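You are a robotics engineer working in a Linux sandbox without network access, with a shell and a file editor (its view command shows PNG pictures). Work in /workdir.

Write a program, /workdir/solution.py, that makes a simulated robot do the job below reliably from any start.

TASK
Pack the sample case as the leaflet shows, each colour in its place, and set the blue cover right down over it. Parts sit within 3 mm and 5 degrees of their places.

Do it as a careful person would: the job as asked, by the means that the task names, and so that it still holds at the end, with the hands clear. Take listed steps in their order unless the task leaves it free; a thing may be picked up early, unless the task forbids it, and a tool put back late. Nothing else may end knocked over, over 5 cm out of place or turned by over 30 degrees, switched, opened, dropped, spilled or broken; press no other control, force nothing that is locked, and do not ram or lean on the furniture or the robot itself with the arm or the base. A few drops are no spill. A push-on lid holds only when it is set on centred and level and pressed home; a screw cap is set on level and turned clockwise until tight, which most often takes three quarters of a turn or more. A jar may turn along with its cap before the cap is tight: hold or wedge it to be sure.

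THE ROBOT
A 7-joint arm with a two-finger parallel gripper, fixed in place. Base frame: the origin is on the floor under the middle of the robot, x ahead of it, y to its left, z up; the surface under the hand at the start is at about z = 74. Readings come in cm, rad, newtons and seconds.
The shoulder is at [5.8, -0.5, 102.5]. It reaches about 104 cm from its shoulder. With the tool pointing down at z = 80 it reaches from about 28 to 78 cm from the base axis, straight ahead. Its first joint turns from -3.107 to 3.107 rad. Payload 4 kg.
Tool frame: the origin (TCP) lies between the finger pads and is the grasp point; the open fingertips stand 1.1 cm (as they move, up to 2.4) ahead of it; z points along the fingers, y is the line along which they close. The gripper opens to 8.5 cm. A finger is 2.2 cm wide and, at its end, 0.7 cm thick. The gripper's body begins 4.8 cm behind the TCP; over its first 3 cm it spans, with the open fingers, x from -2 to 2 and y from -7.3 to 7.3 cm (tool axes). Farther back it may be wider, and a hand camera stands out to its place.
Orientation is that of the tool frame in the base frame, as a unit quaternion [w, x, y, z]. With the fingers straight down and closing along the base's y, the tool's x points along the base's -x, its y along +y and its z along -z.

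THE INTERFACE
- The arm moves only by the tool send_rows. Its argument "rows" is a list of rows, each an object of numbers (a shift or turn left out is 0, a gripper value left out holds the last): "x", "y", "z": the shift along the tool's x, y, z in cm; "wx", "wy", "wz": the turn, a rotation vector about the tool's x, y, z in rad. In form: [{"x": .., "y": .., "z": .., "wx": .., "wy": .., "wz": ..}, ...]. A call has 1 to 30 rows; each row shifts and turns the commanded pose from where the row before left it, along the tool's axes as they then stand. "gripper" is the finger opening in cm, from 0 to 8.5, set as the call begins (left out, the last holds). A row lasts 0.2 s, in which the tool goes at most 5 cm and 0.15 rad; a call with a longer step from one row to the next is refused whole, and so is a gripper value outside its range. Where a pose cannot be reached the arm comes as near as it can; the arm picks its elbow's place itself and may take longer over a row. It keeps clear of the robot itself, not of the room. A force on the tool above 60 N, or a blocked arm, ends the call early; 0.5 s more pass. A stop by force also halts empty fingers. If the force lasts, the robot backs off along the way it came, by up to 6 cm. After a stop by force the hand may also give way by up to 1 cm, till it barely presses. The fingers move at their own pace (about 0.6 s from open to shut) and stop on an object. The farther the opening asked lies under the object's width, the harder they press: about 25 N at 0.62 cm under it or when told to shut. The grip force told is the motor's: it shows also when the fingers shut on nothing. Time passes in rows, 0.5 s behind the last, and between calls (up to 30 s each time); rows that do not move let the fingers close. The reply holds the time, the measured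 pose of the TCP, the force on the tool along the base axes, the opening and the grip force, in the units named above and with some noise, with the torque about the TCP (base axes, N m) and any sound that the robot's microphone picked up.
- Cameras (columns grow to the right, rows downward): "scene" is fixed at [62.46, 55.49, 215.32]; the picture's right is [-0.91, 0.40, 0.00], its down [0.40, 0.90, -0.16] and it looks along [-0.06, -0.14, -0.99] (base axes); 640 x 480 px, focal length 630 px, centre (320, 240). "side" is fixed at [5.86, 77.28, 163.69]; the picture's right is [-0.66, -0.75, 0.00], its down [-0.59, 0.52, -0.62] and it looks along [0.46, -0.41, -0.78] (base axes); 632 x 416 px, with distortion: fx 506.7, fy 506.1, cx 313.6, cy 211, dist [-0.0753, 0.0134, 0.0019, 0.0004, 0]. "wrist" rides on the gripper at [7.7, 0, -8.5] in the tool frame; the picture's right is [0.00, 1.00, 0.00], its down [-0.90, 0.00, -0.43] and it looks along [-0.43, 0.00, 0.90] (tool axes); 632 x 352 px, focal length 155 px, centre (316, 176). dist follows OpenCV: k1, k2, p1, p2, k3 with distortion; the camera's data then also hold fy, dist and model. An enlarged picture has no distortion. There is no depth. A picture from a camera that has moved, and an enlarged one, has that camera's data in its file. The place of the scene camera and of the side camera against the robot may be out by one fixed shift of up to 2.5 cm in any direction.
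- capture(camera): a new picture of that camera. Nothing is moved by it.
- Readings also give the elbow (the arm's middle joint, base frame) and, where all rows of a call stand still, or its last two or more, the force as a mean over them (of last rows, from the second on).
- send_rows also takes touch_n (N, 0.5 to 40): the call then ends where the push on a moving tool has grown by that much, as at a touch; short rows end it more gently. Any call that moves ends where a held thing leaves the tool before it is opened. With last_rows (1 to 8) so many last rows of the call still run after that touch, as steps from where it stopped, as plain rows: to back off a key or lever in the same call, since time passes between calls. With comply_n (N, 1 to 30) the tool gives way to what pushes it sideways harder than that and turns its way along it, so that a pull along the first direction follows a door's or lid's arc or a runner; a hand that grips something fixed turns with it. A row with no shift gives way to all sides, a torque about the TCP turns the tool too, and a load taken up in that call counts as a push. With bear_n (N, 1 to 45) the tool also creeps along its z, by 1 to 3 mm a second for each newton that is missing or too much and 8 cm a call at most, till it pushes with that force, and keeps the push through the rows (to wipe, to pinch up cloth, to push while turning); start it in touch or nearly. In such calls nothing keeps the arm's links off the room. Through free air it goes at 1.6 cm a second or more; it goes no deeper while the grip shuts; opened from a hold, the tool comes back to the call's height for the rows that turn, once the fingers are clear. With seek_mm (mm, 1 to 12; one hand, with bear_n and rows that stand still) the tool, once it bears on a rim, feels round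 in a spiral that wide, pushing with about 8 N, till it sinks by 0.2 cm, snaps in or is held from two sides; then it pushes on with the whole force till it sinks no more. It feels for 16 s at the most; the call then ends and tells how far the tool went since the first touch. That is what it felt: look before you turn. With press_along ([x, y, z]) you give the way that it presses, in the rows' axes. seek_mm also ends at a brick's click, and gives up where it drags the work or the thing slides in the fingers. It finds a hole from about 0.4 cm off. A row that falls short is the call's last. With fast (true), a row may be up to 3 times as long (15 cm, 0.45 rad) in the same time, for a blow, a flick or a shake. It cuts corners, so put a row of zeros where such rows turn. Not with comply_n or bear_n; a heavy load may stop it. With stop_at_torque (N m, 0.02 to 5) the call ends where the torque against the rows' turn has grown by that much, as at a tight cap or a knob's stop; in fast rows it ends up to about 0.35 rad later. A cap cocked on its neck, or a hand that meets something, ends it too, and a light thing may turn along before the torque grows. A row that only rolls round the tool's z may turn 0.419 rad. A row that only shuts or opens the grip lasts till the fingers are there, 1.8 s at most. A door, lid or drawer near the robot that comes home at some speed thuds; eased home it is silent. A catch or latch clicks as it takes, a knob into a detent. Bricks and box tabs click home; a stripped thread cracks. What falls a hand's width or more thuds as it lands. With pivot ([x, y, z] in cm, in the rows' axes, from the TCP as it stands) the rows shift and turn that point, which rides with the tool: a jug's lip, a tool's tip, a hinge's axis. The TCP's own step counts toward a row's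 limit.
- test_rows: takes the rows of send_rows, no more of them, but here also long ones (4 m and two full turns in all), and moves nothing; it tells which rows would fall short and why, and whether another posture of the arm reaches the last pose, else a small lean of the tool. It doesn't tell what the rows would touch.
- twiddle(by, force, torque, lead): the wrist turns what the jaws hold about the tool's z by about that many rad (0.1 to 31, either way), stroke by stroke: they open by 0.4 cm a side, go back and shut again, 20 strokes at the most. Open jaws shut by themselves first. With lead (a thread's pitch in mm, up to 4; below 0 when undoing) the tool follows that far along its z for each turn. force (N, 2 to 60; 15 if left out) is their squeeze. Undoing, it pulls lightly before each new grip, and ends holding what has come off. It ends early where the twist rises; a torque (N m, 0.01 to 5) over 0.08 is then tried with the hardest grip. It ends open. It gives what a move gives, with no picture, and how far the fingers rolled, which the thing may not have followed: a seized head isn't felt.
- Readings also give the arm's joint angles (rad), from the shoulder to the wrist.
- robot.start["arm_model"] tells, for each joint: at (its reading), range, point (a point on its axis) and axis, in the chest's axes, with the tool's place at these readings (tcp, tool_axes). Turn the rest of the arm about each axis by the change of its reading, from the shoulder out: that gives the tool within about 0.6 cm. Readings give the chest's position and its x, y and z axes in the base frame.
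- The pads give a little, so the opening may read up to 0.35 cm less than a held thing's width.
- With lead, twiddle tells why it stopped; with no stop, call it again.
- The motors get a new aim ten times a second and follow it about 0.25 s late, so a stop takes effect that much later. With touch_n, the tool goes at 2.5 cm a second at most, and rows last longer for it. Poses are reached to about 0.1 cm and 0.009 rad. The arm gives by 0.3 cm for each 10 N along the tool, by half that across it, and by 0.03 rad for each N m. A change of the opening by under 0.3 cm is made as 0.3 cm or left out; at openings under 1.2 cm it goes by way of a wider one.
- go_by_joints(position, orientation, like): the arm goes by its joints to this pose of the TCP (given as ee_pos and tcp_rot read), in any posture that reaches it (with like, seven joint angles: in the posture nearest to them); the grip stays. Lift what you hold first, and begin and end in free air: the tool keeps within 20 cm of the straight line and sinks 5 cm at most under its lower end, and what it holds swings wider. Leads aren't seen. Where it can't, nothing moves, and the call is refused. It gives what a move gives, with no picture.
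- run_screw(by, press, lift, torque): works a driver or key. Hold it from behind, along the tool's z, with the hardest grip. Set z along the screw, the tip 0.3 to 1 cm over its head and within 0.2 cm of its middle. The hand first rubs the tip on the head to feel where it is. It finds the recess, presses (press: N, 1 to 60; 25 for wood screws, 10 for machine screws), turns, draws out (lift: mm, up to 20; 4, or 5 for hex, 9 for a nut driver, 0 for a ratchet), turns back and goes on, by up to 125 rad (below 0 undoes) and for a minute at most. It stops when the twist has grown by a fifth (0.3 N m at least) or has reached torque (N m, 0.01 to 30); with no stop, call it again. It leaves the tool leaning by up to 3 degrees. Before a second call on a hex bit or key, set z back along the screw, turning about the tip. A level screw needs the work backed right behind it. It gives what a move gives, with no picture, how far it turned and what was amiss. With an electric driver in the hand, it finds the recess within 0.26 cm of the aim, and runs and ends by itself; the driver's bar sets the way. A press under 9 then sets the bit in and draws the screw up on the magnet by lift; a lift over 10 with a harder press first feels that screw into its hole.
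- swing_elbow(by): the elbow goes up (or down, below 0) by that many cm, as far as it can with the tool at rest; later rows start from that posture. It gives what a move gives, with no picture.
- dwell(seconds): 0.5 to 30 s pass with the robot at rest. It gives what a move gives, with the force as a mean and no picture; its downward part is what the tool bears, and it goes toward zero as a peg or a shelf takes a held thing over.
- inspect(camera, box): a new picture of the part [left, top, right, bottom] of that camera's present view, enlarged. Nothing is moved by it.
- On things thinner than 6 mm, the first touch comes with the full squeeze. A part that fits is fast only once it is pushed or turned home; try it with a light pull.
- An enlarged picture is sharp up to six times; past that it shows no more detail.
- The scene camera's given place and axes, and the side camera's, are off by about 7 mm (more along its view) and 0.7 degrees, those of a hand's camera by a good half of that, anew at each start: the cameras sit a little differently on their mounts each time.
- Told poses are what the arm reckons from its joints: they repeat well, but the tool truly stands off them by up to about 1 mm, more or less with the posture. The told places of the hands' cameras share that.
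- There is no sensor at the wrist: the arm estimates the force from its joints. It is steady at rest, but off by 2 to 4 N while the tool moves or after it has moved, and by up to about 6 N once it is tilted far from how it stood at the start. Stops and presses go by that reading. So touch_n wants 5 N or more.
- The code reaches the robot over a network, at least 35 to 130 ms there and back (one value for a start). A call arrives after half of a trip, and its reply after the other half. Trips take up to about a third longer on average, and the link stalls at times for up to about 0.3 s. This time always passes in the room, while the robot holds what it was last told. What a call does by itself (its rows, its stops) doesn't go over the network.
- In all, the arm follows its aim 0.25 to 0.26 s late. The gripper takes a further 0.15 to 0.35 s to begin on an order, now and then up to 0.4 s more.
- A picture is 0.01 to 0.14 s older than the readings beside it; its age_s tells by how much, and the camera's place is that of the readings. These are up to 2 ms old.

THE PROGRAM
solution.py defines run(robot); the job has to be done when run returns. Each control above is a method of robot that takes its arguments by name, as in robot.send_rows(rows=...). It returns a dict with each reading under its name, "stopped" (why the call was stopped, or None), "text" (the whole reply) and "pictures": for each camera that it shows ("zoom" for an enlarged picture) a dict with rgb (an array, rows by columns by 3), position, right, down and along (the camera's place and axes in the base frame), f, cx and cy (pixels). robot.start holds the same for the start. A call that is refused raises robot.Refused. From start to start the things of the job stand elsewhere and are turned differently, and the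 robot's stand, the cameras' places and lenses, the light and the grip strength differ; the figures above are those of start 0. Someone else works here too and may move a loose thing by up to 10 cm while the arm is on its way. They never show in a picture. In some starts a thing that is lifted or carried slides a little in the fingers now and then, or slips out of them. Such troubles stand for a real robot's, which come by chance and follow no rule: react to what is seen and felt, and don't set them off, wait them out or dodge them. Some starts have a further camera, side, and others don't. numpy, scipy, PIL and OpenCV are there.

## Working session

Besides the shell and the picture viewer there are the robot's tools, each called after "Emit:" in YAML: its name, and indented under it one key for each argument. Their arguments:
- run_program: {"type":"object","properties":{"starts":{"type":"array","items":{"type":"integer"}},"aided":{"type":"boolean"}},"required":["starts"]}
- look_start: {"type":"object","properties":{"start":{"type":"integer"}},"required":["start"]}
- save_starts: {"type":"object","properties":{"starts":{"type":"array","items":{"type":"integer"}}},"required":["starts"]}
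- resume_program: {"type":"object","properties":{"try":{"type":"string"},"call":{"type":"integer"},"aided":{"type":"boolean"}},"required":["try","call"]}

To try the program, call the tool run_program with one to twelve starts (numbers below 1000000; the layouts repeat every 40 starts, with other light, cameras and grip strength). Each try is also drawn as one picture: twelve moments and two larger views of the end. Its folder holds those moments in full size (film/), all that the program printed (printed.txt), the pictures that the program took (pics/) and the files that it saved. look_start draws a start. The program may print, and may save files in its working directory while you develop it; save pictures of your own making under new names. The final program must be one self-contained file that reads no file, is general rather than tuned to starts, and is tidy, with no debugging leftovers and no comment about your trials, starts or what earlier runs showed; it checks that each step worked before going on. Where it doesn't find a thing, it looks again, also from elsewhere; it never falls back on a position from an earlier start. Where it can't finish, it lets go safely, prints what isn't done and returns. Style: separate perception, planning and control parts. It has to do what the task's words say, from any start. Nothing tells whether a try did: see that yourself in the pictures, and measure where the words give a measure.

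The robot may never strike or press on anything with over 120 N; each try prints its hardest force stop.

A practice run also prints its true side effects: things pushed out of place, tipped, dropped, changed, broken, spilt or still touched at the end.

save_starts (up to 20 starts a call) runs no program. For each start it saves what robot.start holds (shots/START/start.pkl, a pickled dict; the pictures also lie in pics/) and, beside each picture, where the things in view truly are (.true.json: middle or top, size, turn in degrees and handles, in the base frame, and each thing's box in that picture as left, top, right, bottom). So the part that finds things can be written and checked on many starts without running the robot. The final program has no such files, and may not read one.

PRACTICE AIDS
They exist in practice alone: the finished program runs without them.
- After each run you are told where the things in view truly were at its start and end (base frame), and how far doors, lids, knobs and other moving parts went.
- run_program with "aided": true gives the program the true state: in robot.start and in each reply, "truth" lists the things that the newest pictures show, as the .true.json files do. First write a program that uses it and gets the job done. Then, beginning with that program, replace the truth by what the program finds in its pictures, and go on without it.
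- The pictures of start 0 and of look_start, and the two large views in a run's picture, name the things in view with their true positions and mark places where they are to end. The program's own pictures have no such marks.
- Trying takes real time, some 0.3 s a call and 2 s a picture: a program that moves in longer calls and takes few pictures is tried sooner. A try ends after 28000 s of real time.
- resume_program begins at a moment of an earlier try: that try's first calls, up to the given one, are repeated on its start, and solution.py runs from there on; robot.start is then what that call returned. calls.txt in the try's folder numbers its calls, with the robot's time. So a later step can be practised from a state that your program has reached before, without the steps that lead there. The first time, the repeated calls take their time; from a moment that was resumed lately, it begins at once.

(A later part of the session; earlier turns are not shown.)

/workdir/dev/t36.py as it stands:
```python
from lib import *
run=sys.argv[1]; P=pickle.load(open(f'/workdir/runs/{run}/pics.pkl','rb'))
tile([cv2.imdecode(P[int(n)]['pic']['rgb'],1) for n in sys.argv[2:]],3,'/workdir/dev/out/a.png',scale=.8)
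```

Emit:
run_program:
  starts: [77,54,95,136,177,218,259,301,342]
  aided: true

```text
start 77: the program ran to its end; ended at 946 s after 563 calls; force stops 0; side effects: none; picture: runs/021_start77/film.png
truly, at the start (base frame, cm): sample case middle [68.6, 31.2, 76.5], turned -177.0 degrees; blue silk bobbin middle [49.7, 45.1, 76.6], turned 14.0 degrees; yellow silk bobbin middle [48.9, 65.6, 76.6], turned 106.0 degrees; red silk bobbin middle [49.6, 38.3, 76.6], turned 108.0 degrees; green silk bobbin middle [49.2, 33.3, 76.6], turned -3.0 degrees; orange silk bobbin middle [53.0, 60.2, 76.6], turned 147.0 degrees; purple silk bobbin middle [50.6, 27.4, 76.6], turned -119.0 degrees; pink wool card middle [70.7, 8.5, 77.3], turned -90.0 degrees; teal wool card middle [61.7, 8.5, 77.3], turned -90.0 degrees; cream wool card middle [75.2, 8.5, 77.3], turned -90.0 degrees; brown wool card middle [66.2, 8.5, 77.3], turned -90.0 degrees; green braid reel middle [66.8, -11.4, 75.0], turned -5.0 degrees; red braid reel middle [50.5, 15.5, 75.0], turned -164.0 degrees; case cover middle [74.2, 65.1, 78.6], turned 61.0 degrees
truly, at the end (base frame, cm): sample case middle [68.6, 31.2, 76.5], turned -177.0 degrees; blue silk bobbin middle [78.3, 27.0, 77.8], turned 26.0 degrees; yellow silk bobbin middle [74.6, 26.9, 77.8], turned 47.0 degrees; red silk bobbin middle [70.8, 26.7, 77.8], turned 72.0 degrees; green silk bobbin middle [66.9, 26.4, 77.8], turned -38.0 degrees; orange silk bobbin middle [63.1, 26.3, 77.8], turned 120.0 degrees; purple silk bobbin middle [59.4, 26.1, 77.8], turned -143.0 degrees; pink wool card middle [70.7, 8.5, 77.3], turned -90.0 degrees; teal wool card middle [61.7, 8.5, 77.3], turned -90.0 degrees; cream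 wool card middle [48.3, 48.0, 74.3], turned 45.0 degrees; brown wool card middle [76.6, 30.5, 78.0], turned -178.0 degrees; green braid reel middle [66.8, -11.4, 75.0], turned -5.0 degrees; red braid reel middle [50.5, 15.5, 75.0], turned -164.0 degrees; case cover middle [74.2, 65.1, 78.6], turned 61.0 degrees
Setback: the cream card has moved.
Not in place: cream card, teal card, pink card, green reel, red reel, cover.

start 54: the program ran to its end; ended at 652 s after 420 calls; force stops 0; side effects: none; picture: runs/021_start54/film.png
truly, at the start (base frame, cm): sample case middle [45.2, 23.3, 76.5], turned 84.0 degrees; blue silk bobbin middle [38.1, 70.0, 76.6], turned -76.0 degrees; yellow silk bobbin middle [42.4, 60.8, 76.6], turned -41.0 degrees; red silk bobbin middle [58.6, 31.0, 76.6], turned 35.0 degrees; green silk bobbin middle [40.7, 46.6, 76.6], turned 164.0 degrees; orange silk bobbin middle [56.2, 45.2, 76.6], turned 36.0 degrees; purple silk bobbin middle [34.2, 55.0, 76.6], turned 157.0 degrees; pink wool card middle [55.7, 3.5, 77.3], turned -90.0 degrees; teal wool card middle [46.7, 3.5, 77.3], turned -90.0 degrees; cream wool card middle [60.2, 3.5, 77.3], turned -90.0 degrees; brown wool card middle [51.2, 3.5, 77.3], turned -90.0 degrees; green braid reel middle [51.2, -7.7, 75.0], turned -89.0 degrees; red braid reel middle [46.2, -18.8, 75.0], turned 20.0 degrees; case cover middle [66.5, 59.6, 78.6], turned 9.0 degrees; leaflet middle [84.6, 20.1, 87.3], turned -94.0 degrees
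truly, at the end (base frame, cm): sample case middle [45.1, 23.2, 76.5], turned 84.0 degrees; blue silk bobbin middle [39.5, 14.3, 77.8], turned 132.0 degrees; yellow silk bobbin middle [39.9, 18.1, 77.8], turned -17.0 degrees; red silk bobbin middle [40.3, 21.8, 77.8], turned 61.0 degrees; green silk bobbin middle [40.6, 25.7, 77.8], turned 176.0 degrees; orange silk bobbin middle [41.0, 29.4, 77.8], turned 42.0 degrees; purple silk bobbin middle [41.5, 33.2, 77.8], turned 155.0 degrees; pink wool card middle [50.3, 14.7, 78.0], turned -96.0 degrees; teal wool card middle [47.9, 14.9, 78.0], turned -96.0 degrees; brown wool card middle [43.1, 15.4, 78.0], turned -96.0 degrees; green braid reel middle [47.9, 23.1, 77.6], turned -20.0 degrees; red braid reel middle [48.7, 30.8, 77.6], turned 91.0 degrees; case cover middle [45.1, 23.2, 79.8], turned 84.0 degrees; leaflet middle [84.6, 20.1, 87.3], turned -94.0 degrees
Setback: what the fingers held has slipped out.
The case is packed and covered.

start 95: the program ran to its end; ended at 1132 s after 638 calls; force stops 0; side effects: none; picture: runs/021_start95/film.png
truly, at the start (base frame, cm): sample case middle [49.6, 14.8, 76.5], turned -171.0 degrees; blue silk bobbin middle [44.0, 43.8, 76.6], turned 31.0 degrees; yellow silk bobbin middle [35.1, 45.8, 76.6], turned -55.0 degrees; red silk bobbin middle [29.8, 29.2, 76.6], turned -27.0 degrees; green silk bobbin middle [63.9, 28.4, 76.6], turned -118.0 degrees; orange silk bobbin middle [45.2, 55.6, 76.6], turned -170.0 degrees; purple silk bobbin middle [30.6, 20.8, 76.6], turned -56.0 degrees; pink wool card middle [50.8, -1.5, 77.3], turned -90.0 degrees; teal wool card middle [41.8, -1.5, 77.3], turned -90.0 degrees; cream wool card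 middle [55.3, -1.5, 77.3], turned -90.0 degrees; brown wool card middle [46.3, -1.5, 77.3], turned -90.0 degrees; green braid reel middle [37.1, -13.0, 75.0], turned 178.0 degrees; red braid reel middle [50.0, -11.9, 75.0], turned 60.0 degrees; case cover middle [58.1, 49.3, 78.6], turned -84.0 degrees; leaflet middle [83.8, 12.3, 87.3], turned -95.0 degrees
truly, at the end (base frame, cm): sample case middle [49.8, 14.8, 76.5], turned -171.0 degrees; blue silk bobbin middle [60.0, 11.8, 77.8], turned -3.0 degrees; yellow silk bobbin middle [56.2, 11.1, 77.8], turned -93.0 degrees; red silk bobbin middle [52.5, 10.6, 77.8], turned -77.0 degrees; green silk bobbin middle [48.8, 9.9, 77.8], turned -139.0 degrees; orange silk bobbin middle [45.0, 9.3, 77.8], turned -174.0 degrees; purple silk bobbin middle [41.2, 8.7, 77.8], turned -92.0 degrees; pink wool card middle [56.7, 22.0, 78.0], turned 9.0 degrees; teal wool card middle [57.1, 19.6, 78.0], turned 9.0 degrees; cream wool card middle [57.5, 17.2, 78.0], turned 9.0 degrees; brown wool card middle [57.9, 14.9, 78.0], turned 9.0 degrees; green braid reel middle [41.4, -8.2, 75.0], turned -172.0 degrees; red braid reel middle [50.0, -11.9, 75.0], turned 60.0 degrees; case cover middle [58.1, 49.3, 78.6], turned -84.0 degrees
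Setback: what the fingers held has slipped out.
Setback: the cream card has moved.
Setback: the cream card has moved.
Setback: what the fingers held has slipped out.
Setback: the fingers met something on their way to the green reel.
Setback: the fingers met something on their way to the green reel.
Setback: the fingers met something on their way to the green reel.
Setback: the fingers met something on their way to the green reel.
Setback: the fingers met something on their way to the green reel.
Setback: the fingers met something on their way to the green reel.
Setback: the fingers met something on their way to the green reel.
Setback: the fingers met something on their way to the green reel.
Setback: the fingers met something on their way to the green reel.
Setback: the fingers met something on their way to the green reel.
Not in place: green reel, red reel, cover.

start 136: the program ran to its end; ended at 689 s after 439 calls; force stops 0; side effects: none; picture: runs/021_start136/film.png
truly, at the start (base frame, cm): sample case middle [53.1, 27.2, 76.5], turned 4.0 degrees; blue silk bobbin middle [65.5, 42.3, 76.6], turned -79.0 degrees; yellow silk bobbin middle [53.2, 45.1, 76.6], turned -24.0 degrees; red silk bobbin middle [59.7, 42.5, 76.6], turned -3.0 degrees; green silk bobbin middle [45.1, 47.5, 76.6], turned 6.0 degrees; orange silk bobbin middle [42.2, 56.9, 76.6], turned -127.0 degrees; purple silk bobbin middle [36.7, 69.5, 76.6], turned 34.0 degrees; pink wool card middle [55.8, 3.5, 77.3], turned -90.0 degrees; teal wool card middle [46.8, 3.5, 77.3], turned -90.0 degrees; cream wool card middle [60.2, 3.5, 77.3], turned -90.0 degrees; brown wool card middle [51.3, 3.5, 77.3], turned -90.0 degrees; green braid reel middle [70.7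, 2.8, 75.0], turned -67.0 degrees; red braid reel middle [43.7, -5.7, 75.0], turned -38.0 degrees; case cover middle [62.9, 61.6, 78.6], turned -19.0 degrees
truly, at the end (base frame, cm): sample case middle [53.2, 27.4, 76.5], turned 3.0 degrees; blue silk bobbin middle [43.5, 31.5, 77.8], turned -116.0 degrees; yellow silk bobbin middle [47.3, 31.8, 77.8], turned -55.0 degrees; red silk bobbin middle [51.0, 31.9, 77.8], turned -19.0 degrees; green silk bobbin middle [54.9, 32.2, 77.8], turned -33.0 degrees; orange silk bobbin middle [58.7, 32.4, 77.8], turned -156.0 degrees; purple silk bobbin middle [62.5, 32.7, 77.8], turned -31.0 degrees; pink wool card middle [45.6, 20.9, 78.0], turned -176.0 degrees; teal wool card middle [45.5, 23.3, 78.0], turned -176.0 degrees; cream wool card middle [45.3, 25.7, 78.0], turned -177.0 degrees; brown wool card middle [45.2, 28.1, 78.0], turned -176.0 degrees; green braid reel middle [53.6, 24.6, 77.6], turned -55.0 degrees; red braid reel middle [61.2, 25.1, 77.6], turned -34.0 degrees; case cover middle [53.3, 27.4, 79.8], turned 3.0 degrees; leaflet middle [89.4, 16.7, 87.3], turned -81.0 degrees
Setback: what the fingers held has slipped out.
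Setback: what the fingers held has slipped out.
Setback: the fingers missed the green reel.
Setback: the green reel has moved.
The case is packed and covered.

start 177: the program ran to its end; ended at 639 s after 422 calls; force stops 0; side effects: none; picture: runs/021_start177/film.png
truly, at the start (base frame, cm): sample case middle [57.2, 10.6, 76.5], turned 178.0 degrees; blue silk bobbin middle [63.6, 24.4, 76.6], turned -86.0 degrees; yellow silk bobbin middle [54.6, 53.3, 76.6], turned -108.0 degrees; red silk bobbin middle [49.5, 33.8, 76.6], turned 153.0 degrees; green silk bobbin middle [38.0, 55.6, 76.6], turned 111.0 degrees; orange silk bobbin middle [38.0, 26.4, 76.6], turned -20.0 degrees; purple silk bobbin middle [35.1, 35.4, 76.6], turned -161.0 degrees; pink wool card middle [55.8, -6.5, 77.3], turned -90.0 degrees; teal wool card middle [46.8, -6.5, 77.3], turned -90.0 degrees; cream wool card middle [60.2, -6.5, 77.3], turned -90.0 degrees; brown wool card middle [51.3, -6.5, 77.3], turned -90.0 degrees; green braid reel middle [37.7, -12.3, 75.0], turned 38.0 degrees; red braid reel middle [59.8, -26.2, 75.0], turned -147.0 degrees; case cover middle [67.4, 44.6, 78.6], turned -87.0 degrees
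truly, at the end (base frame, cm): sample case middle [57.3, 10.6, 76.5], turned 178.0 degrees; blue silk bobbin middle [66.6, 5.7, 77.8], turned -101.0 degrees; yellow silk bobbin middle [62.8, 5.7, 77.8], turned -111.0 degrees; red silk bobbin middle [59.1, 5.9, 77.8], turned 120.0 degrees; green silk bobbin middle [55.2, 6.0, 77.8], turned 63.0 degrees; orange silk bobbin middle [51.4, 6.2, 77.8], turned -59.0 degrees; purple silk bobbin middle [47.7, 6.2, 77.8], turned 168.0 degrees; pink wool card middle [65.5, 16.4, 78.0], turned -2.0 degrees; teal wool card middle [65.4, 13.9, 78.0], turned -2.0 degrees; cream wool card middle [65.3, 11.5, 78.0], turned -2.0 degrees; brown wool card middle [65.2, 9.2, 78.0], turned -2.0 degrees; green braid reel middle [57.2, 13.4, 77.6], turned 67.0 degrees; red braid reel middle [49.6, 13.7, 77.6], turned -90.0 degrees; case cover middle [57.3, 10.6, 79.8], turned -2.0 degrees
Setback: the fingers met something on their way to the red reel.
Setback: the red reel has moved.
Setback: what the fingers held has slipped out.
The case is packed and covered.

start 218: the program ran to its end; ended at 582 s after 331 calls; force stops 0; side effects: none; picture: runs/021_start218/film.png
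truly, at the start (base frame, cm): sample case middle [50.7, 14.7, 76.5], turned -88.0 degrees; blue silk bobbin middle [48.3, 32.4, 76.6], turned -34.0 degrees; yellow silk bobbin middle [41.5, 36.9, 76.6], turned -164.0 degrees; red silk bobbin middle [36.7, -0.6, 76.6], turned -82.0 degrees; green silk bobbin middle [47.1, 44.8, 76.6], turned -60.0 degrees; orange silk bobbin middle [38.7, 44.7, 76.6], turned -156.0 degrees; purple silk bobbin middle [47.5, 55.1, 76.6], turned 106.0 degrees; pink wool card middle [55.8, -6.5, 77.3], turned -90.0 degrees; teal wool card middle [46.8, -6.5, 77.3], turned -90.0 degrees; cream wool card middle [60.2, -6.5, 77.3], turned -90.0 degrees; brown wool card middle [51.3, -6.5, 77.3], turned -90.0 degrees; green braid reel middle [62.1, -24.7, 75.0], turned 77.0 degrees; red braid reel middle [38.0, -9.0, 75.0], turned -107.0 degrees; case cover middle [72.5, 50.6, 78.6], turned -172.0 degrees
truly, at the end (base frame, cm): sample case middle [50.8, 14.8, 76.5], turned -88.0 degrees; blue silk bobbin middle [55.1, 24.6, 77.8], turned -36.0 degrees; yellow silk bobbin middle [55.3, 20.8, 77.8], turned -124.0 degrees; red silk bobbin middle [55.4, 17.0, 77.8], turned 8.0 degrees; green silk bobbin middle [55.6, 13.2, 77.8], turned -23.0 degrees; orange silk bobbin middle [55.7, 9.4, 77.8], turned -136.0 degrees; purple silk bobbin middle [55.9, 5.6, 77.8], turned 133.0 degrees; pink wool card middle [44.5, 22.6, 78.0], turned 93.0 degrees; teal wool card middle [46.9, 22.7, 78.0], turned 92.0 degrees; cream wool card middle [49.3, 22.8, 78.0], turned 92.0 degrees; brown wool card middle [51.7, 22.8, 78.0], turned 92.0 degrees; green braid reel middle [48.0, 14.5, 77.6], turned 169.0 degrees; red braid reel middle [48.4, 6.9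, 77.6], turned -117.0 degrees; case cover middle [50.9, 14.8, 79.8], turned -88.0 degrees; leaflet middle [84.3, 8.6, 87.3], turned -94.0 degrees
The case is packed and covered.

start 259: the program ran to its end; ended at 762 s after 435 calls; force stops 0; side effects: none; picture: runs/021_start259/film.png
truly, at the start (base frame, cm): sample case middle [48.4, 16.1, 76.5], turned -97.0 degrees; blue silk bobbin middle [42.5, 34.1, 76.6], turned -33.0 degrees; yellow silk bobbin middle [36.5, 53.1, 76.6], turned -48.0 degrees; red silk bobbin middle [61.7, 8.1, 76.6], turned -84.0 degrees; green silk bobbin middle [52.9, 42.3, 76.6], turned 39.0 degrees; orange silk bobbin middle [34.6, 62.7, 76.6], turned -101.0 degrees; purple silk bobbin middle [63.2, 42.0, 76.6], turned -172.0 degrees; pink wool card middle [50.7, -1.5, 77.3], turned -90.0 degrees; teal wool card middle [41.7, -1.5, 77.3], turned -90.0 degrees; cream wool card middle [55.2, -1.5, 77.3], turned -90.0 degrees; brown wool card middle [46.2, -1.5, 77.3], turned -90.0 degrees; green braid reel middle [32.6, 7.4, 75.0], turned -2.0 degrees; red braid reel middle [32.0, -12.1, 75.0], turned 43.0 degrees; case cover middle [57.8, 56.2, 78.6], turned -11.0 degrees
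truly, at the end (base frame, cm): sample case middle [48.5, 16.1, 76.5], turned -97.0 degrees; blue silk bobbin middle [54.4, 24.9, 77.8], turned -53.0 degrees; yellow silk bobbin middle [53.9, 21.1, 77.8], turned -51.0 degrees; red silk bobbin middle [53.4, 17.3, 77.8], turned -32.0 degrees; green silk bobbin middle [52.9, 13.6, 77.8], turned 55.0 degrees; orange silk bobbin middle [52.4, 9.8, 77.8], turned -100.0 degrees; purple silk bobbin middle [52.0, 6.0, 77.8], turned -160.0 degrees; pink wool card middle [43.6, 24.8, 78.0], turned 83.0 degrees; teal wool card middle [45.9, 24.4, 78.0], turned 83.0 degrees; cream wool card middle [48.3, 24.1, 78.0], turned 83.0 degrees; brown wool card middle [50.7, 23.8, 78.0], turned 83.0 degrees; green braid reel middle [45.7, 16.3, 77.6], turned 81.0 degrees; red braid reel middle [44.8, 8.7, 77.6], turned 97.0 degrees; case cover middle [48.6, 16.1, 79.8], turned -97.0 degrees
Setback: the case was not found.
The case is packed and covered.

start 301: the program ran to its end; ended at 618 s after 349 calls; force stops 0; side effects: none; picture: runs/021_start301/film.png
truly, at the start (base frame, cm): sample case middle [64.6, 20.3, 76.5], turned -87.0 degrees; blue silk bobbin middle [47.7, 47.9, 76.6], turned -73.0 degrees; yellow silk bobbin middle [45.2, 62.9, 76.6], turned 1.0 degrees; red silk bobbin middle [42.5, 49.9, 76.6], turned -149.0 degrees; green silk bobbin middle [46.8, 19.9, 76.6], turned 167.0 degrees; orange silk bobbin middle [51.4, 38.3, 76.6], turned 178.0 degrees; purple silk bobbin middle [48.5, 30.8, 76.6], turned 126.0 degrees; pink wool card middle [60.7, -1.5, 77.3], turned -90.0 degrees; teal wool card middle [51.7, -1.5, 77.3], turned -90.0 degrees; cream wool card middle [65.2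, -1.5, 77.3], turned -90.0 degrees; brown wool card middle [56.2, -1.5, 77.3], turned -90.0 degrees; green braid reel middle [42.7, -10.8, 75.0], turned -168.0 degrees; red braid reel middle [58.8, -12.0, 75.0], turned 165.0 degrees; case cover middle [67.8, 51.2, 78.6], turned -94.0 degrees
truly, at the end (base frame, cm): sample case middle [64.8, 20.4, 76.5], turned -87.0 degrees; blue silk bobbin middle [69.1, 30.1, 77.8], turned -57.0 degrees; yellow silk bobbin middle [69.2, 26.3, 77.8], turned 8.0 degrees; red silk bobbin middle [69.4, 22.5, 77.8], turned -132.0 degrees; green silk bobbin middle [69.5, 18.7, 77.8], turned -146.0 degrees; orange silk bobbin middle [69.7, 14.8, 77.8], turned -141.0 degrees; purple silk bobbin middle [69.9, 11.1, 77.8], turned 174.0 degrees; pink wool card middle [58.4, 28.1, 78.0], turned 93.0 degrees; teal wool card middle [60.8, 28.2, 78.0], turned 93.0 degrees; cream wool card middle [63.2, 28.3, 78.0], turned 92.0 degrees; brown wool card middle [65.7, 28.4, 78.0], turned 93.0 degrees; green braid reel middle [62.0, 20.1, 77.6], turned -76.0 degrees; red braid reel middle [62.4, 12.5, 77.6], turned -147.0 degrees; case cover middle [64.8, 20.5, 79.8], turned -87.0 degrees; leaflet middle [91.0, 26.8, 87.3], turned -93.0 degrees
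The case is packed and covered.

start 342: the program ran to its end; ended at 574 s after 363 calls; force stops 0; side effects: none; picture: runs/021_start342/film.png
truly, at the start (base frame, cm): sample case middle [46.7, 21.4, 76.5], turned -125.0 degrees; blue silk bobbin middle [46.7, 44.5, 76.6], turned -93.0 degrees; yellow silk bobbin middle [40.7, 44.7, 76.6], turned 43.0 degrees; red silk bobbin middle [44.1, 57.6, 76.6], turned 6.0 degrees; green silk bobbin middle [34.2, 62.4, 76.6], turned -24.0 degrees; orange silk bobbin middle [41.1, 49.8, 76.6], turned 25.0 degrees; purple silk bobbin middle [64.6, 23.8, 76.6], turned 0.0 degrees; pink wool card middle [55.7, -1.5, 77.3], turned -90.0 degrees; teal wool card middle [46.7, -1.5, 77.3], turned -90.0 degrees; cream wool card middle [60.2, -1.5, 77.3], turned -90.0 degrees; brown wool card middle [51.2, -1.5, 77.3], turned -90.0 degrees; green braid reel middle [59.6, -16.3, 75.0], turned 155.0 degrees; red braid reel middle [45.8, -15.0, 75.0], turned 27.0 degrees; case cover middle [66.7, 54.2, 78.6], turned -63.0 degrees
truly, at the end (base frame, cm): sample case middle [46.7, 21.6, 76.5], turned -125.0 degrees; blue silk bobbin middle [56.0, 26.7, 77.8], turned -119.0 degrees; yellow silk bobbin middle [53.8, 23.7, 77.8], turned 28.0 degrees; red silk bobbin middle [51.6, 20.5, 77.8], turned -17.0 degrees; green silk bobbin middle [49.5, 17.4, 77.8], turned -47.0 degrees; orange silk bobbin middle [47.4, 14.3, 77.8], turned 12.0 degrees; purple silk bobbin middle [45.2, 11.2, 77.8], turned 27.0 degrees; pink wool card middle [46.4, 31.6, 78.0], turned 55.0 degrees; teal wool card middle [48.3, 30.2, 78.0], turned 55.0 degrees; cream wool card middle [50.2, 28.8, 78.0], turned 55.0 degrees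; brown wool card middle [52.2, 27.5, 78.0], turned 55.0 degrees; green braid reel middle [44.4, 23.0, 77.6], turned -149.0 degrees; red braid reel middle [40.1, 16.8, 77.6], turned 53.0 degrees; case cover middle [46.8, 21.6, 79.8], turned -124.0 degrees
Setback: the cover has moved.
The case is packed and covered.
```

```bash
cd /workdir; python3 dev/sum.py runs/021_start*
```

```text
runs/021_start136  |blbo |yebo |rebos |grbo |orbo |pubos |brcas |crca |teca |pica
  L339 REAL-SLIP Fpica f(0.83 lean 1.53 tilt 90 e 0.1) |pica STOP
  L374 REAL-SLIP Fpica f(0.92 lean 1.58 tilt 90 e 0.1) |pica STOP |pica(-60)es |grre~
    L463 the fingers missed the green reel  |grre
    L478 the green reel has moved  |grre |rere |co(-35)e END real 564 cpu 54
runs/021_start177  |blbo~s |yebo
    L113   seated yellow bobbin False sup 0.77 view 0.73 col 0.81 [-0.     0.     0.    -0.    -0.     0.262] truth-err [-0.026  0.183 -0.009] tilt 0
    |rebos |grbos |orbos |pubos |brca |crca |tecae |pica
    L364   seated pink card False sup 0.82 view 0.91 col 0.90 [ 0. -0.  0.  0.  0.  0.] truth-err [-0.026  0.12   0.013] tilt 0
    |grre |rere
    L411 the fingers met something on their way to the red reel  |rere
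    L427 the red reel has moved  |rere STRbr |coe
  L520 REAL-SLIP Fco f(0.98 lean 0.00 tilt 0 e 0.2) |coe~ END real 518 cpu 50
runs/021_start218  |blbo~s |yebo |rebo |grbo |orbos |pubo |brca |crca |teca |picas |grre |rere |co(-35) END real 470 cpu 40
runs/021_start259  |blbo~s |yebos |rebos |grbos |orbos |pubos |brca |crca |tecas |pica |grre |rere |coe~ Fca
    L508 the case was not found  Fca Fco f(0.99 lean 0.00 tilt 0 e 0.0) |co END real 653 cpu 90
runs/021_start301  |blbo |yebo |rebos |grbos |orbos |pubos |brca |crcas |teca |pica |grre |rere
    L435   seated pink card False sup 0.79 view 0.74 col 0.95 [ 0.033 -0.027 -0.074 -0.005  0.002  0.003] truth-err [-0.018 -0.019 -0.011] tilt 0
   ~ f(0.74 lean 0.04 tilt 0 e 0.1) |co(-35)~ END real 499 cpu 48
runs/021_start342  |blbos |yebo |rebos |grbo |orbos |pubos |brca |crca |teca |pica |grre |rere STRbr STRcr |co(-25)e
    L472 the cover has moved  |co(-30)e END real 475 cpu 42
runs/021_start54  |blbo~
    L82   seated blue bobbin False sup 0.49 view 0.71 col 1.00 [-0.     0.    -0.     0.    -0.     0.524] truth-err [-0.019 -0.08  -0.026] tilt 0
   ~ |yebo |rebo |grbos |orbos |pubo |brca |crcas |teca |pica
  L358 REAL-SLIP Fpica f(0.78 lean 0.06 tilt 0 e 0.1) |picaes |grre |rere STRbr STRbr STRbr |co(-40) END real 559 cpu 51
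runs/021_start77  |blbo~ |yebo |rebo |grbos |orbos |pubo |brca |crca STOP |crca STOP |crca STOP |crca STOP |crca STOP |crca STOP |crca STOP |crca STOP |crca STOP |crca STOP |crca STOP |crca STOP |crca STOP |crca STOP |crca STOP |crca STOP |crca STOP |crca STOP
    L639 the cream card has moved  |crca STOP |crca STOP~ |crca STOP |crca STOP |crca STOP END real 787 cpu 162
runs/021_start95  Fteca~ f(0.95 lean 0.01 tilt 0 e 0.0) Fbrca f-~ f- f(0.84 lean 0.01 tilt 0 e 0.1) Fpica~ f(0.82 lean 0.03 tilt 0 e 0.1) Fcrca~ f- f(0.68 lean 1.75 tilt 0 e 0.5) |blbo |yebos |rebo
  L225 REAL-SLIP Frebo f(0.89 lean 0.00 tilt 0 e 0.1) |rebo |grbos |orbo |pubos |brca
    L377 the cream card has moved  Fcrca f(0.66 lean 0.44 tilt 0 e 0.2)~ |brca
    L408 the cream card has moved  Fcrca f(0.81 lean 0.01 tilt 0 e 0.1) |brca |crca
    L487   seated cream card False sup 0.85 view 0.97 col 0.39 [ 0. -0.  0.  0.  0.  0.] truth-err [0.044 0.07  0.02 ] tilt 0
    |teca |picas |grre
  L568 REAL-SLIP Fgrre f(0.87 lean 0.01 tilt 0 e 0.1) |grre
    L600 the fingers met something on their way to the green reel  |grre
    L618 the fingers met something on their way to the green reel  |grre
    L636 the fingers met something on their way to the green reel  |grre
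    L654 the fingers met something on their way to the green reel  |grre
    L672 the fingers met something on their way to the green reel  |grre
    L690 the fingers met something on their way to the green reel  |grre
    L708 the fingers met something on their way to the green reel  |grre
    L726 the fingers met something on their way to the green reel  |grre
    L744 the fingers met something on their way to the green reel  |grre
    L762 the fingers met something on their way to the green reel  END real 855 cpu 158
```

```bash
cd /workdir && grep -n -E "PLAN cream|STOPOVER|confirm cream|SET_DOWN|in_hand cream" runs/021_start77/trace.txt | head -24 | cut -c1-190; echo; sed -n 568,620p runs/021_start95/trace.txt | cut -c1-200
```

```text
248:  confirm cream card  sup 1.00 view 0.74 col 0.86 [-0.005  0.03   0.001  0.001 -0.005  0.004] truth-err [0.049 0.104 0.043] tilt 0
273:PLAN cream card cost inf  0.4s
274:STOPOVER cream card cost 0.04 (array([0, -5, 0])) [0.  0.  4.7] w0.7 (array([50.589, 45.911, 74.004]), np.float64(0.0)) 3.7s
280:  confirm cream card  sup 0.93 view 0.87 col 0.99 [ 0.004  0.03  -0.005  0.001 -0.    -0.004] truth-err [0.077 0.101 0.038] tilt 0
285:SET_DOWN
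289:  in_hand cream card sup 1.00 view 0.68 col 0.61 [-0.059  0.018  0.116  0.004  0.001  0.001] truth-err [0.046 0.08  0.138] tilt 0 0.0s
295:PLAN cream card cost inf  0.8s
296:STOPOVER cream card cost 0.00 (array([0, -0, 0])) [0.  0.  4.7] w0.7 (array([50.589, 45.911, 74.004]), np.float64(0.0)) 4.3s
301:  confirm cream card  sup 0.94 view 1.00 col 0.79 [-0.016 -0.077 -0.002 -0.003 -0.002  0.001] truth-err [0.064 0.134 0.164] tilt 0
306:SET_DOWN
310:  in_hand cream card sup 0.98 view 0.65 col 0.51 [ 0.011 -0.011  0.007 -0.003 -0.001  0.001] truth-err [0.121 0.107 0.19 ] tilt 0 0.0s
316:PLAN cream card cost inf  0.8s
317:STOPOVER cream card cost 0.00 (array([0, -0, 0])) [0.  0.  4.7] w0.7 (array([50.589, 45.911, 74.004]), np.float64(0.0)) 4.4s
322:  confirm cream card  sup 0.93 view 1.00 col 0.80 [-0.011  0.004 -0.002 -0.006  0.     0.01 ] truth-err [0.066 0.131 0.199] tilt 0
327:SET_DOWN
331:  in_hand cream card sup 1.00 view 0.65 col 0.60 [-0.004 -0.014 -0.04   0.002  0.     0.003] truth-err [0.078 0.099 0.211] tilt 0 0.0s
337:PLAN cream card cost inf  0.8s
338:STOPOVER cream card cost 0.00 (array([0, -0, 0])) [0.  0.  4.7] w0.7 (array([50.589, 45.911, 74.004]), np.float64(0.0)) 4.4s
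343:  confirm cream card  sup 0.96 view 1.00 col 0.79 [-0.012  0.02  -0.001  0.003  0.001 -0.006] truth-err [0.133 0.158 0.179] tilt 0
348:SET_DOWN
352:  in_hand cream card sup 1.00 view 0.65 col 0.59 [-0.047 -0.024  0.044 -0.007 -0.001  0.001] truth-err [0.098 0.163 0.2  ] tilt 0 0.0s
358:PLAN cream card cost inf  0.8s
359:STOPOVER cream card cost 0.00 (array([0, -0, 0])) [0.  0.  4.7] w0.7 (array([50.589, 45.911, 74.004]), np.float64(0.0)) 4.8s
364:  confirm cream card  sup 0.97 view 1.00 col 0.79 [-0.009  0.011 -0.005 -0.011 -0.003  0.01 ] truth-err [0.151 0.216 0.225] tilt 1

TROUBLE what the fingers held has slipped out
FREE_HAND
LET_GO
    #477 t870.8 rows 1 {'gripper': 6.1} at [45.72 -1.71 79.42] err [-0.02  0.04 -0.03 -0.    0.    0.  ] F [ 0.   0.5 -0.2] w 6.12 
    #478 t872.8 rows 7  at [45.73 -1.81 85.29] err [-0.01  -0.06   0.021  0.    -0.002  0.   ] F [ 0.3  0.5 -0.5] w 6.12 
FIND_AGAIN green reel
    #480 t874.5 rows 5  at [39.63 -1.49 95.45] err [-0.019 -0.016 -0.004  0.001 -0.     0.001] F [ 0.6  0.7 -1.1] w 6.12 
  picture 113 zoom 2.2
    #483 t876.1 rows 3  at [39.19 -1.45 91.58] err [ 0.018  0.006 -0.023  0.001  0.004  0.004] F [0.1 1.3 0.2] w 6.12 
  picture 114 zoom 2.9
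    #486 t880.8 rows 19  at [ 48.07 -13.83  86.69] err [ 0.004 -0.013  0.07  -0.002  0.    -0.005] F [0.4 1.7 0.7] w 6.12 
  picture 115 zoom 3.1
    #489 t887.8 rows 30  at [50.11  3.76 86.66] err [-0.019  0.014  0.044 -0.     0.002  0.001] F [-0.2  0.4 -0.7] w 6.12 
    #490 t891.4 rows 15  at [49.17 10.08 86.67] err [ 0.043  0.012  0.052 -0.004 -0.001  0.001] F [ 0.4  1.6 -1.2] w 6.12 
  picture 116 zoom 3.1
  fallen green reel sup 0.87 view 0.92 col 0.96 truth-err [ 0.071 -0.009  0.032] tilt 0 lean 0.01 1.6s
CHECK_BULKY
    #493 t898.1 rows 21  at [ 48.39  47.06 103.73] err [-0.207 -0.002 -0.095 -0.004  0.     0.   ] F [-0.3 -0.1 -0.5] w 6.12 
  picture 117 zoom 2.0
  confirm cover  sup 1.00 view 1.00 col 0.99 [ 0.022 -0.024  0.008 -0.     0.    -0.   ] truth-err [ 0.077  0.068 -0.038] tilt 0
    #496 t901.8 rows 14  at [ 42.57  13.95 102.08] err [ 0.019 -0.042  0.064  0.002 -0.002 -0.003] F [-0.1  1.8  0.3] w 6.12 
  picture 118 zoom 1.8
  confirm case  sup 0.82 view 1.00 col 0.94 [ 0.007  0.028 -0.05  -0.    -0.    -0.001] truth-err [0.081 0.072 0.011] tilt 0
PLAN green reel cost 0.09 (array([0, 5, 0])) [0.  0.  1.2] w5.4 0.5s
TAKE green reel
    #498 t903.7 rows 1 {'gripper': 7.2} at [ 42.59  14.   102.  ] err [ 0.031  0.025  0.018  0.001 -0.001 -0.002] F [-0.1  1.8  0.2] w 7.24 
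    #500 t906.7 rows 11  at [41.67 -8.26 84.8 ] err [ 0.102 -0.022 -0.069  0.002 -0.001 -0.   ] F [0.7 2.1 0.3] w 7.24 
  picture 119 zoom 2.5
  confirm green reel  sup 0.93 view 1.00 col 0.89 [ 0.028 -0.016  0.007 -0.     0.    -0.004] truth-err [0.049 0.014 0.039] tilt 0
    #502 t907.6 rows 1  at [41.58 -8.2  84.84] err [ 0.027  0.018 -0.031  0.002 -0.001  0.006] F [-0.1  2.1 -0.1] w 7.24 
    #503 t910.8 rows 13 {'touch_n': 12} at [41.52 -8.23 78.5 ] err [-0.033 -0.012  0.01   0.003 -0.002 -0.002] F [0.  1.8 1. ] w 7.24 
    #504 t913.0 rows 7 {'touch_n': 10} at [41.65 -8.22 77.22] err [ 0.097 -0.002  0.783  0.005 -0.004  0.002] F [0.6 0.3 2.4] w 7.28 stopped in row 7: the force on the tool changed by as much as was a
TROUBLE the fingers met something on their way to the green reel
CHECK_BULKY
    #506 t915.4 rows 8  at [41.62 -8.25 84.73] err [ 0.072 -0.03  -0.113  0.001 -0.003  0.002] F [ 0.4  0.8 -1.9] w 7.24 
    #507 t921.4 rows 27  at [ 48.63  47.16 103.62] err [ 0.005  0.07  -0.221  0.002 -0.    -0.001] F [-0.2  1.6  0. ] w 7.24 
  picture 120 zoom 2.0
  confirm cover  sup 1.00 view 1.00 col 0.99 [ 0.022  0.01  -0.001 -0.    -0.     0.   ] truth-err [ 0.065  0.089 -0.039] tilt 0
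    #510 t925.1 rows 14  at [ 42.64  13.93 101.99] err [ 0.092 -0.039  0.018  0.    -0.001  0.001] F [ 0.5  2.6 -0.2] w 7.24 
  picture 121 zoom 1.8
  confirm case  sup 0.84 view 1.00 col 0.94 [-0.01   0.001 -0.014 -0.    -0.     0.   ] truth-err [ 0.092  0.072 -0.003] tilt 0
PLAN green reel cost 0.09 (array([0, 5, 0])) [0.  0.  1.2] w5.4 0.5s
TAKE green reel
    #512 t926.6 rows 1 {'gripper': 7.2} at [ 42.65  13.98 102.  ] err [ 0.075  0.007  0.001  0.    -0.     0.001] F [ 0.4  2.3 -0.1] w 7.24 
    #514 t929.6 rows 11  at [41.61 -8.31 84.88] err [ 0.062 -0.092  0.015 -0.003 -0.    -0.003] F [ 0.7  2.4 -0.2] w 7.24 
  picture 122 zoom 2.5
  confirm green reel  sup 0.92 view 1.00 col 0.89 [0.006 0.011 0.01  0.    0.    0.   ] truth-err [0.04  0.006 0.049] tilt 0
    #516 t930.5 rows 1  at [41.61 -8.26 84.95] err [ 0.073 -0.036  0.049 -0.003  0.    -0.001] F [ 0.7  2.3 -0.2] w 7.24 
    #517 t933.7 rows 13 {'touch_n': 12} at [41.54 -8.24 78.5 ] err [ 0.003 -0.016  0.01  -0.003  0.    -0.003] F [-0.3  0.9  1.2] w 7.24 
    #518 t935.9 rows 7 {'touch_n': 10} at [41.64 -8.12 77.26] err [ 0.103  0.104  0.823  0.006 -0.007  0.   ] F [-0.3 -0.1  2.5] w 7.24 stopped in row 7: the force on the tool changed by as much as wa
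TROUBLE the fingers met something on their way to the green reel
CHECK_BULKY
    #520 t938.3 rows 8  at [41.6  -8.21 84.77] err [ 0.062  0.017 -0.094  0.004  0.001  0.002] F [ 0.2  0.9 -1.1] w 7.24 
```

```bash
cd /workdir && sed -n 449,480p runs/021_start136/trace.txt | cut -c1-200; echo; sed -n 398,428p runs/021_start177/trace.txt | cut -c1-200
```

```text
TAKE green reel
    #336 t532.5 rows 1 {'gripper': 7.2} at [45.74 18.45 85.77] err [-0.012  0.    -0.038  0.001  0.     0.001] F [-2.9  2.3 -0.5] w 7.28 
    #338 t535.5 rows 12  at [ 45.86  18.39 107.97] err [ 0.108 -0.06   0.014  0.    -0.002 -0.002] F [-1.7  1.6  0.5] w 7.28 
    swing True [ 67.983   2.714 107.96 ] [0.031, 0.86, -0.042, 0.422, 0.03, 1.857, -0.07]
    #340 t544.6 rows 12  at [70.76  2.67 84.69] err [-0.04  -0.098 -0.022  0.003  0.    -0.003] F [-2.7 -0.4 -2.1] w 7.28 
  picture 69 zoom 2.5
  confirm green reel  sup 0.87 view 1.00 col 0.96 [ 0.069  0.005  0.004 -0.     0.    -0.002] truth-err [ 0.034 -0.032 -0.037] tilt 0
    #342 t545.5 rows 1  at [70.6   2.73 84.6 ] err [-0.133 -0.041 -0.053  0.002  0.003  0.001] F [-2.1 -0.6 -2.5] w 7.23 
    #343 t548.6 rows 13 {'touch_n': 12} at [70.63  2.68 78.23] err [-0.103 -0.091 -0.084  0.002  0.001  0.003] F [-1.5  1.  -0.7] w 7.23 
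    #344 t550.5 rows 7 {'touch_n': 10} at [70.62  2.73 76.34] err [-0.113 -0.041 -0.017 -0.008  0.001  0.003] F [-0.4  0.2  0. ] w 7.28 
    #345 t552.3 rows 1 {'gripper': 0.0} at [70.72  2.76 76.36] err [ 0.032  0.005  0.01  -0.005  0.     0.002] F [-1.   0.4 -2.1] w 0.0 
LET_GO
    #346 t553.8 rows 1 {'gripper': 6.1} at [70.73  2.77 76.37] err [ 0.042  0.015  0.02  -0.005  0.     0.002] F [-1.   0.2 -2.1] w 6.11 
    #347 t556.1 rows 9  at [70.71  2.78 85.03] err [ 0.022  0.025  0.017 -0.005  0.     0.002] F [-2.7 -0.1 -0.1] w 6.11 
TROUBLE the fingers missed the green reel
CHECK_BULKY
    #349 t560.8 rows 20  at [ 56.63  49.41 101.76] err [ 0.108  0.069  0.127 -0.002 -0.001 -0.002] F [-3.  -1.  -0.9] w 6.11 
  picture 70 zoom 1.9
  confirm cover  sup 0.83 view 1.00 col 0.94 [-0.02  -0.011 -0.006 -0.     0.    -0.001] truth-err [ 0.102  0.004 -0.17 ] tilt 0
    #352 t563.7 rows 11  at [ 50.68  23.47 102.06] err [ 0.143 -0.047  0.087  0.003  0.004  0.004] F [-1.5 -0.1 -0.4] w 6.11 
  picture 71 zoom 1.7
  confirm case  sup 0.78 view 1.00 col 0.73 [-0.044 -0.019 -0.027 -0.     0.     0.002] truth-err [ 0.078 -0.061 -0.006] tilt 0
PLAN green reel cost 0.00 (array([0, -0, 0])) [0.  0.  1.2] w5.4 0.4s
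TAKE green reel
    #354 t565.4 rows 1 {'gripper': 7.2} at [ 50.65  23.53 101.98] err [0.096 0.012 0.042 0.002 0.002 0.004] F [-1.5 -0.3 -0.1] w 7.2 
    #356 t568.8 rows 14  at [70.82  2.76 84.64] err [ 0.083  0.002 -0.105  0.    -0.     0.004] F [-1.7 -2.  -0.8] w 7.2 
  picture 72 zoom 2.5
  confirm green reel FAIL sup 0.00 view 0.00 col 0.00  truth-err [-2.567 -8.055 -0.037] tilt 0
  search green reel sup 0.89 view 1.00 col 0.85 truth-err [-0.006 -0.063 -0.022] tilt 0 0.1s
TROUBLE the green reel has moved
CHECK_BULKY
    #359 t573.7 rows 20  at [ 56.69  49.38 101.66] err [ 0.148  0.034  0.032  0.003  0.    -0.003] F [-2.1  0.  -1.1] w 7.2 

    #290 t450.1 rows 8  at [57.32 13.6  85.17] err [ 0.043 -0.012  0.041 -0.003 -0.005  0.003] F [ 1.4 -1.7 -3.8] w 6.15 
  picture 60 zoom 1.4
  confirm case  sup 0.77 view 0.80 col 0.80 [ 0.08   0.042 -0.044 -0.    -0.     0.002] truth-err [-0.01   0.133 -0.034] tilt 0
  seated green reel True sup 0.78 view 0.93 col 0.84 [-0.028 -0.018  0.023 -0.    -0.001 -0.   ] truth-err [-0.08   0.154 -0.009] tilt 0
PLAN red reel cost 0.00 (array([0, -0, 0])) [0.  0.  1.2] w5.4 0.4s
TAKE red reel
    #292 t451.9 rows 1 {'gripper': 7.2} at [57.3  13.62 85.15] err [ 0.016 -0.007 -0.015 -0.002 -0.003  0.002] F [ 1.4 -1.6 -3.5] w 7.25 
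    #294 t455.7 rows 16  at [ 59.98 -25.95  84.82] err [ 0.039 -0.017  0.06   0.003 -0.004  0.002] F [ 2.4  0.6 -0.7] w 7.25 
  picture 61 zoom 2.4
  confirm red reel  sup 0.86 view 1.00 col 0.99 [ 0.015  0.078  0.007 -0.     0.    -0.003] truth-err [0.086 0.204 0.014] tilt 0
    #296 t456.5 rows 1  at [ 59.9  -26.04  84.84] err [ 0.011 -0.045  0.036 -0.002 -0.003  0.005] F [ 3.1  0.4 -1.6] w 7.25 
    #297 t459.7 rows 13 {'touch_n': 12} at [ 59.85 -25.93  78.26] err [-0.039  0.065 -0.106 -0.005  0.003 -0.004] F [ 1.5 -2.2  0.4] w 7.25 
    #298 t462.0 rows 7 {'touch_n': 10} at [ 60.09 -25.8   77.31] err [ 0.201  0.195  0.901  0.014 -0.012  0.005] F [ 0.7 -2.3  0.5] w 7.33 stopped in row 7: the force on the tool changed by as much as
TROUBLE the fingers met something on their way to the red reel
CHECK_BULKY
    #300 t464.2 rows 8  at [ 60.02 -25.86  84.64] err [ 0.139  0.123 -0.086  0.01  -0.013  0.004] F [ 1.8  0.7 -2.5] w 7.25 
    #301 t470.2 rows 26  at [ 59.22  39.05 104.27] err [-0.124 -0.029  0.423  0.003 -0.009  0.001] F [ 1.4 -1.2 -0.8] w 7.25 
  picture 62 zoom 1.7
  confirm cover  sup 0.99 view 1.00 col 1.00 [-0.09  -0.003 -0.054  0.     0.    -0.001] truth-err [-0.124  0.193 -0.078] tilt 0
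    #304 t473.5 rows 13  at [ 50.42   9.42 101.92] err [-0.011 -0.123 -0.003  0.007  0.002  0.005] F [ 1.7 -1.7 -1.1] w 7.28 
  picture 63 zoom 1.8
  confirm case  sup 0.78 view 1.00 col 0.95 [-0.01  -0.073 -0.028 -0.    -0.    -0.   ] truth-err [ 0.002  0.205 -0.062] tilt 0
PLAN red reel cost 0.00 (array([0, -0, 0])) [0.  0.  1.2] w5.4 0.3s
TAKE red reel
    #306 t474.8 rows 1 {'gripper': 7.2} at [ 50.41   9.47 101.83] err [ 0.003 -0.034 -0.042  0.004  0.003  0.003] F [ 1.5 -2.3 -0.8] w 7.25 
    #308 t478.9 rows 17  at [ 59.87 -26.03  84.64] err [-0.014 -0.032 -0.122  0.005  0.004  0.005] F [ 1.1 -3.4 -0.5] w 7.28 
  picture 64 zoom 2.4
  confirm red reel FAIL sup 0.00 view 0.00 col 0.00  truth-err [-3.814 -4.396  0.014] tilt 0
  search red reel sup 0.89 view 1.00 col 0.95 truth-err [0.052 0.232 0.029] tilt 0 0.1s
TROUBLE the red reel has moved
CHECK_BULKY
```

```bash
cd /workdir && grep -v '^    #' runs/021_start95/trace.txt | head -48 | cut -c1-150; cd dev; python3 t36.py 021_start95 0 1 2 3 4 5
```

```text
SURVEY
  picture 0 zoom 2.0
  picture 1 zoom 2.0
  picture 2 zoom 2.0
  picture 3 zoom 2.0
  picture 4 zoom 2.0
  search leaflet sup 0.99 view 0.85 col 0.97  1.8s
  search case sup 1.00 view 1.00 col 0.83 truth-err [-0.172  0.172 -0.749] tilt 0 5.2s
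  search cover sup 1.00 view 0.87 col 0.99 truth-err [ 0.148  0.218 -0.777] tilt 0 0.7s
  search rack FAIL  3.3s
  picture 5 zoom 2.0
  search rack FAIL  1.1s
  picture 6 zoom 2.0
  search rack sup 0.55 view 0.73 col 0.54  0.8s
  picture 7 zoom 3.1
  search case sup 0.96 view 1.00 col 0.79 truth-err [-0.056  0.177 -0.715] tilt 0 0.1s
  picture 8 zoom 2.2
  search case sup 0.96 view 1.00 col 0.88 truth-err [ 0.096  0.081 -0.672] tilt 0 0.1s
    swing True [ 53.162  18.128 103.195] [0.367, 0.784, 0.003, 0.787, 0.002, 1.923, 0.0]
  picture 9 zoom 1.9
  search case sup 0.99 view 1.00 col 0.86 truth-err [-0.508 -0.082 -0.538] tilt 0 0.1s
  picture 10 zoom 2.1
  search case sup 0.96 view 1.00 col 0.85 truth-err [ 0.101  0.38  -0.629] tilt 0 0.1s
  picture 11 zoom 1.8
  search case sup 0.99 view 1.00 col 0.79 truth-err [-0.042  0.1   -0.661] tilt 0 0.2s
calibrate (array([ 0.061, -0.264, -0.833, -0.011, -0.002,  0.002]), array([49.606, 14.901, 74.017]), (np.float64(1.688320920419748),))
  search leaflet sup 0.99 view 0.85 col 0.98  0.5s
  search cover sup 1.00 view 0.87 col 0.99 truth-err [ 0.049  0.067 -0.017] tilt 0 0.5s
  search rack FAIL  0.6s
  search red bobbin sup 0.78 view 1.00 col 0.99 truth-err [0.015 0.082 0.015] tilt 0 0.4s
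  search orange bobbin sup 0.84 view 0.86 col 0.94 truth-err [ 0.18  -0.028  0.012] tilt 0 0.5s
  search yellow bobbin sup 0.82 view 1.00 col 0.95 truth-err [0.094 0.079 0.012] tilt 0 0.2s
  search green bobbin sup 0.88 view 0.81 col 0.94 truth-err [0.176 0.011 0.015] tilt 0 0.5s
  search blue bobbin sup 0.75 view 1.00 col 0.99 truth-err [0.156 0.153 0.012] tilt 0 1.4s
  search purple bobbin sup 0.84 view 0.88 col 0.92 truth-err [-0.078  0.19   0.013] tilt 0 0.2s
  search red reel sup 0.83 view 1.00 col 1.00 truth-err [0.01  0.074 0.011] tilt 0 0.4s
  search green reel sup 0.85 view 1.00 col 0.78 truth-err [0.015 0.085 0.014] tilt 0 0.5s
  picture 12 zoom 2.0
  picture 13 zoom 2.0
  picture 14 zoom 2.0
  picture 15 zoom 2.0
  picture 16 zoom 2.0
  picture 17 zoom 2.0
  picture 18 zoom 2.0
READ_LEAFLET
  picture 19 zoom 2.7
  picture 20 zoom 4.1
  picture 21 zoom 6.0
```

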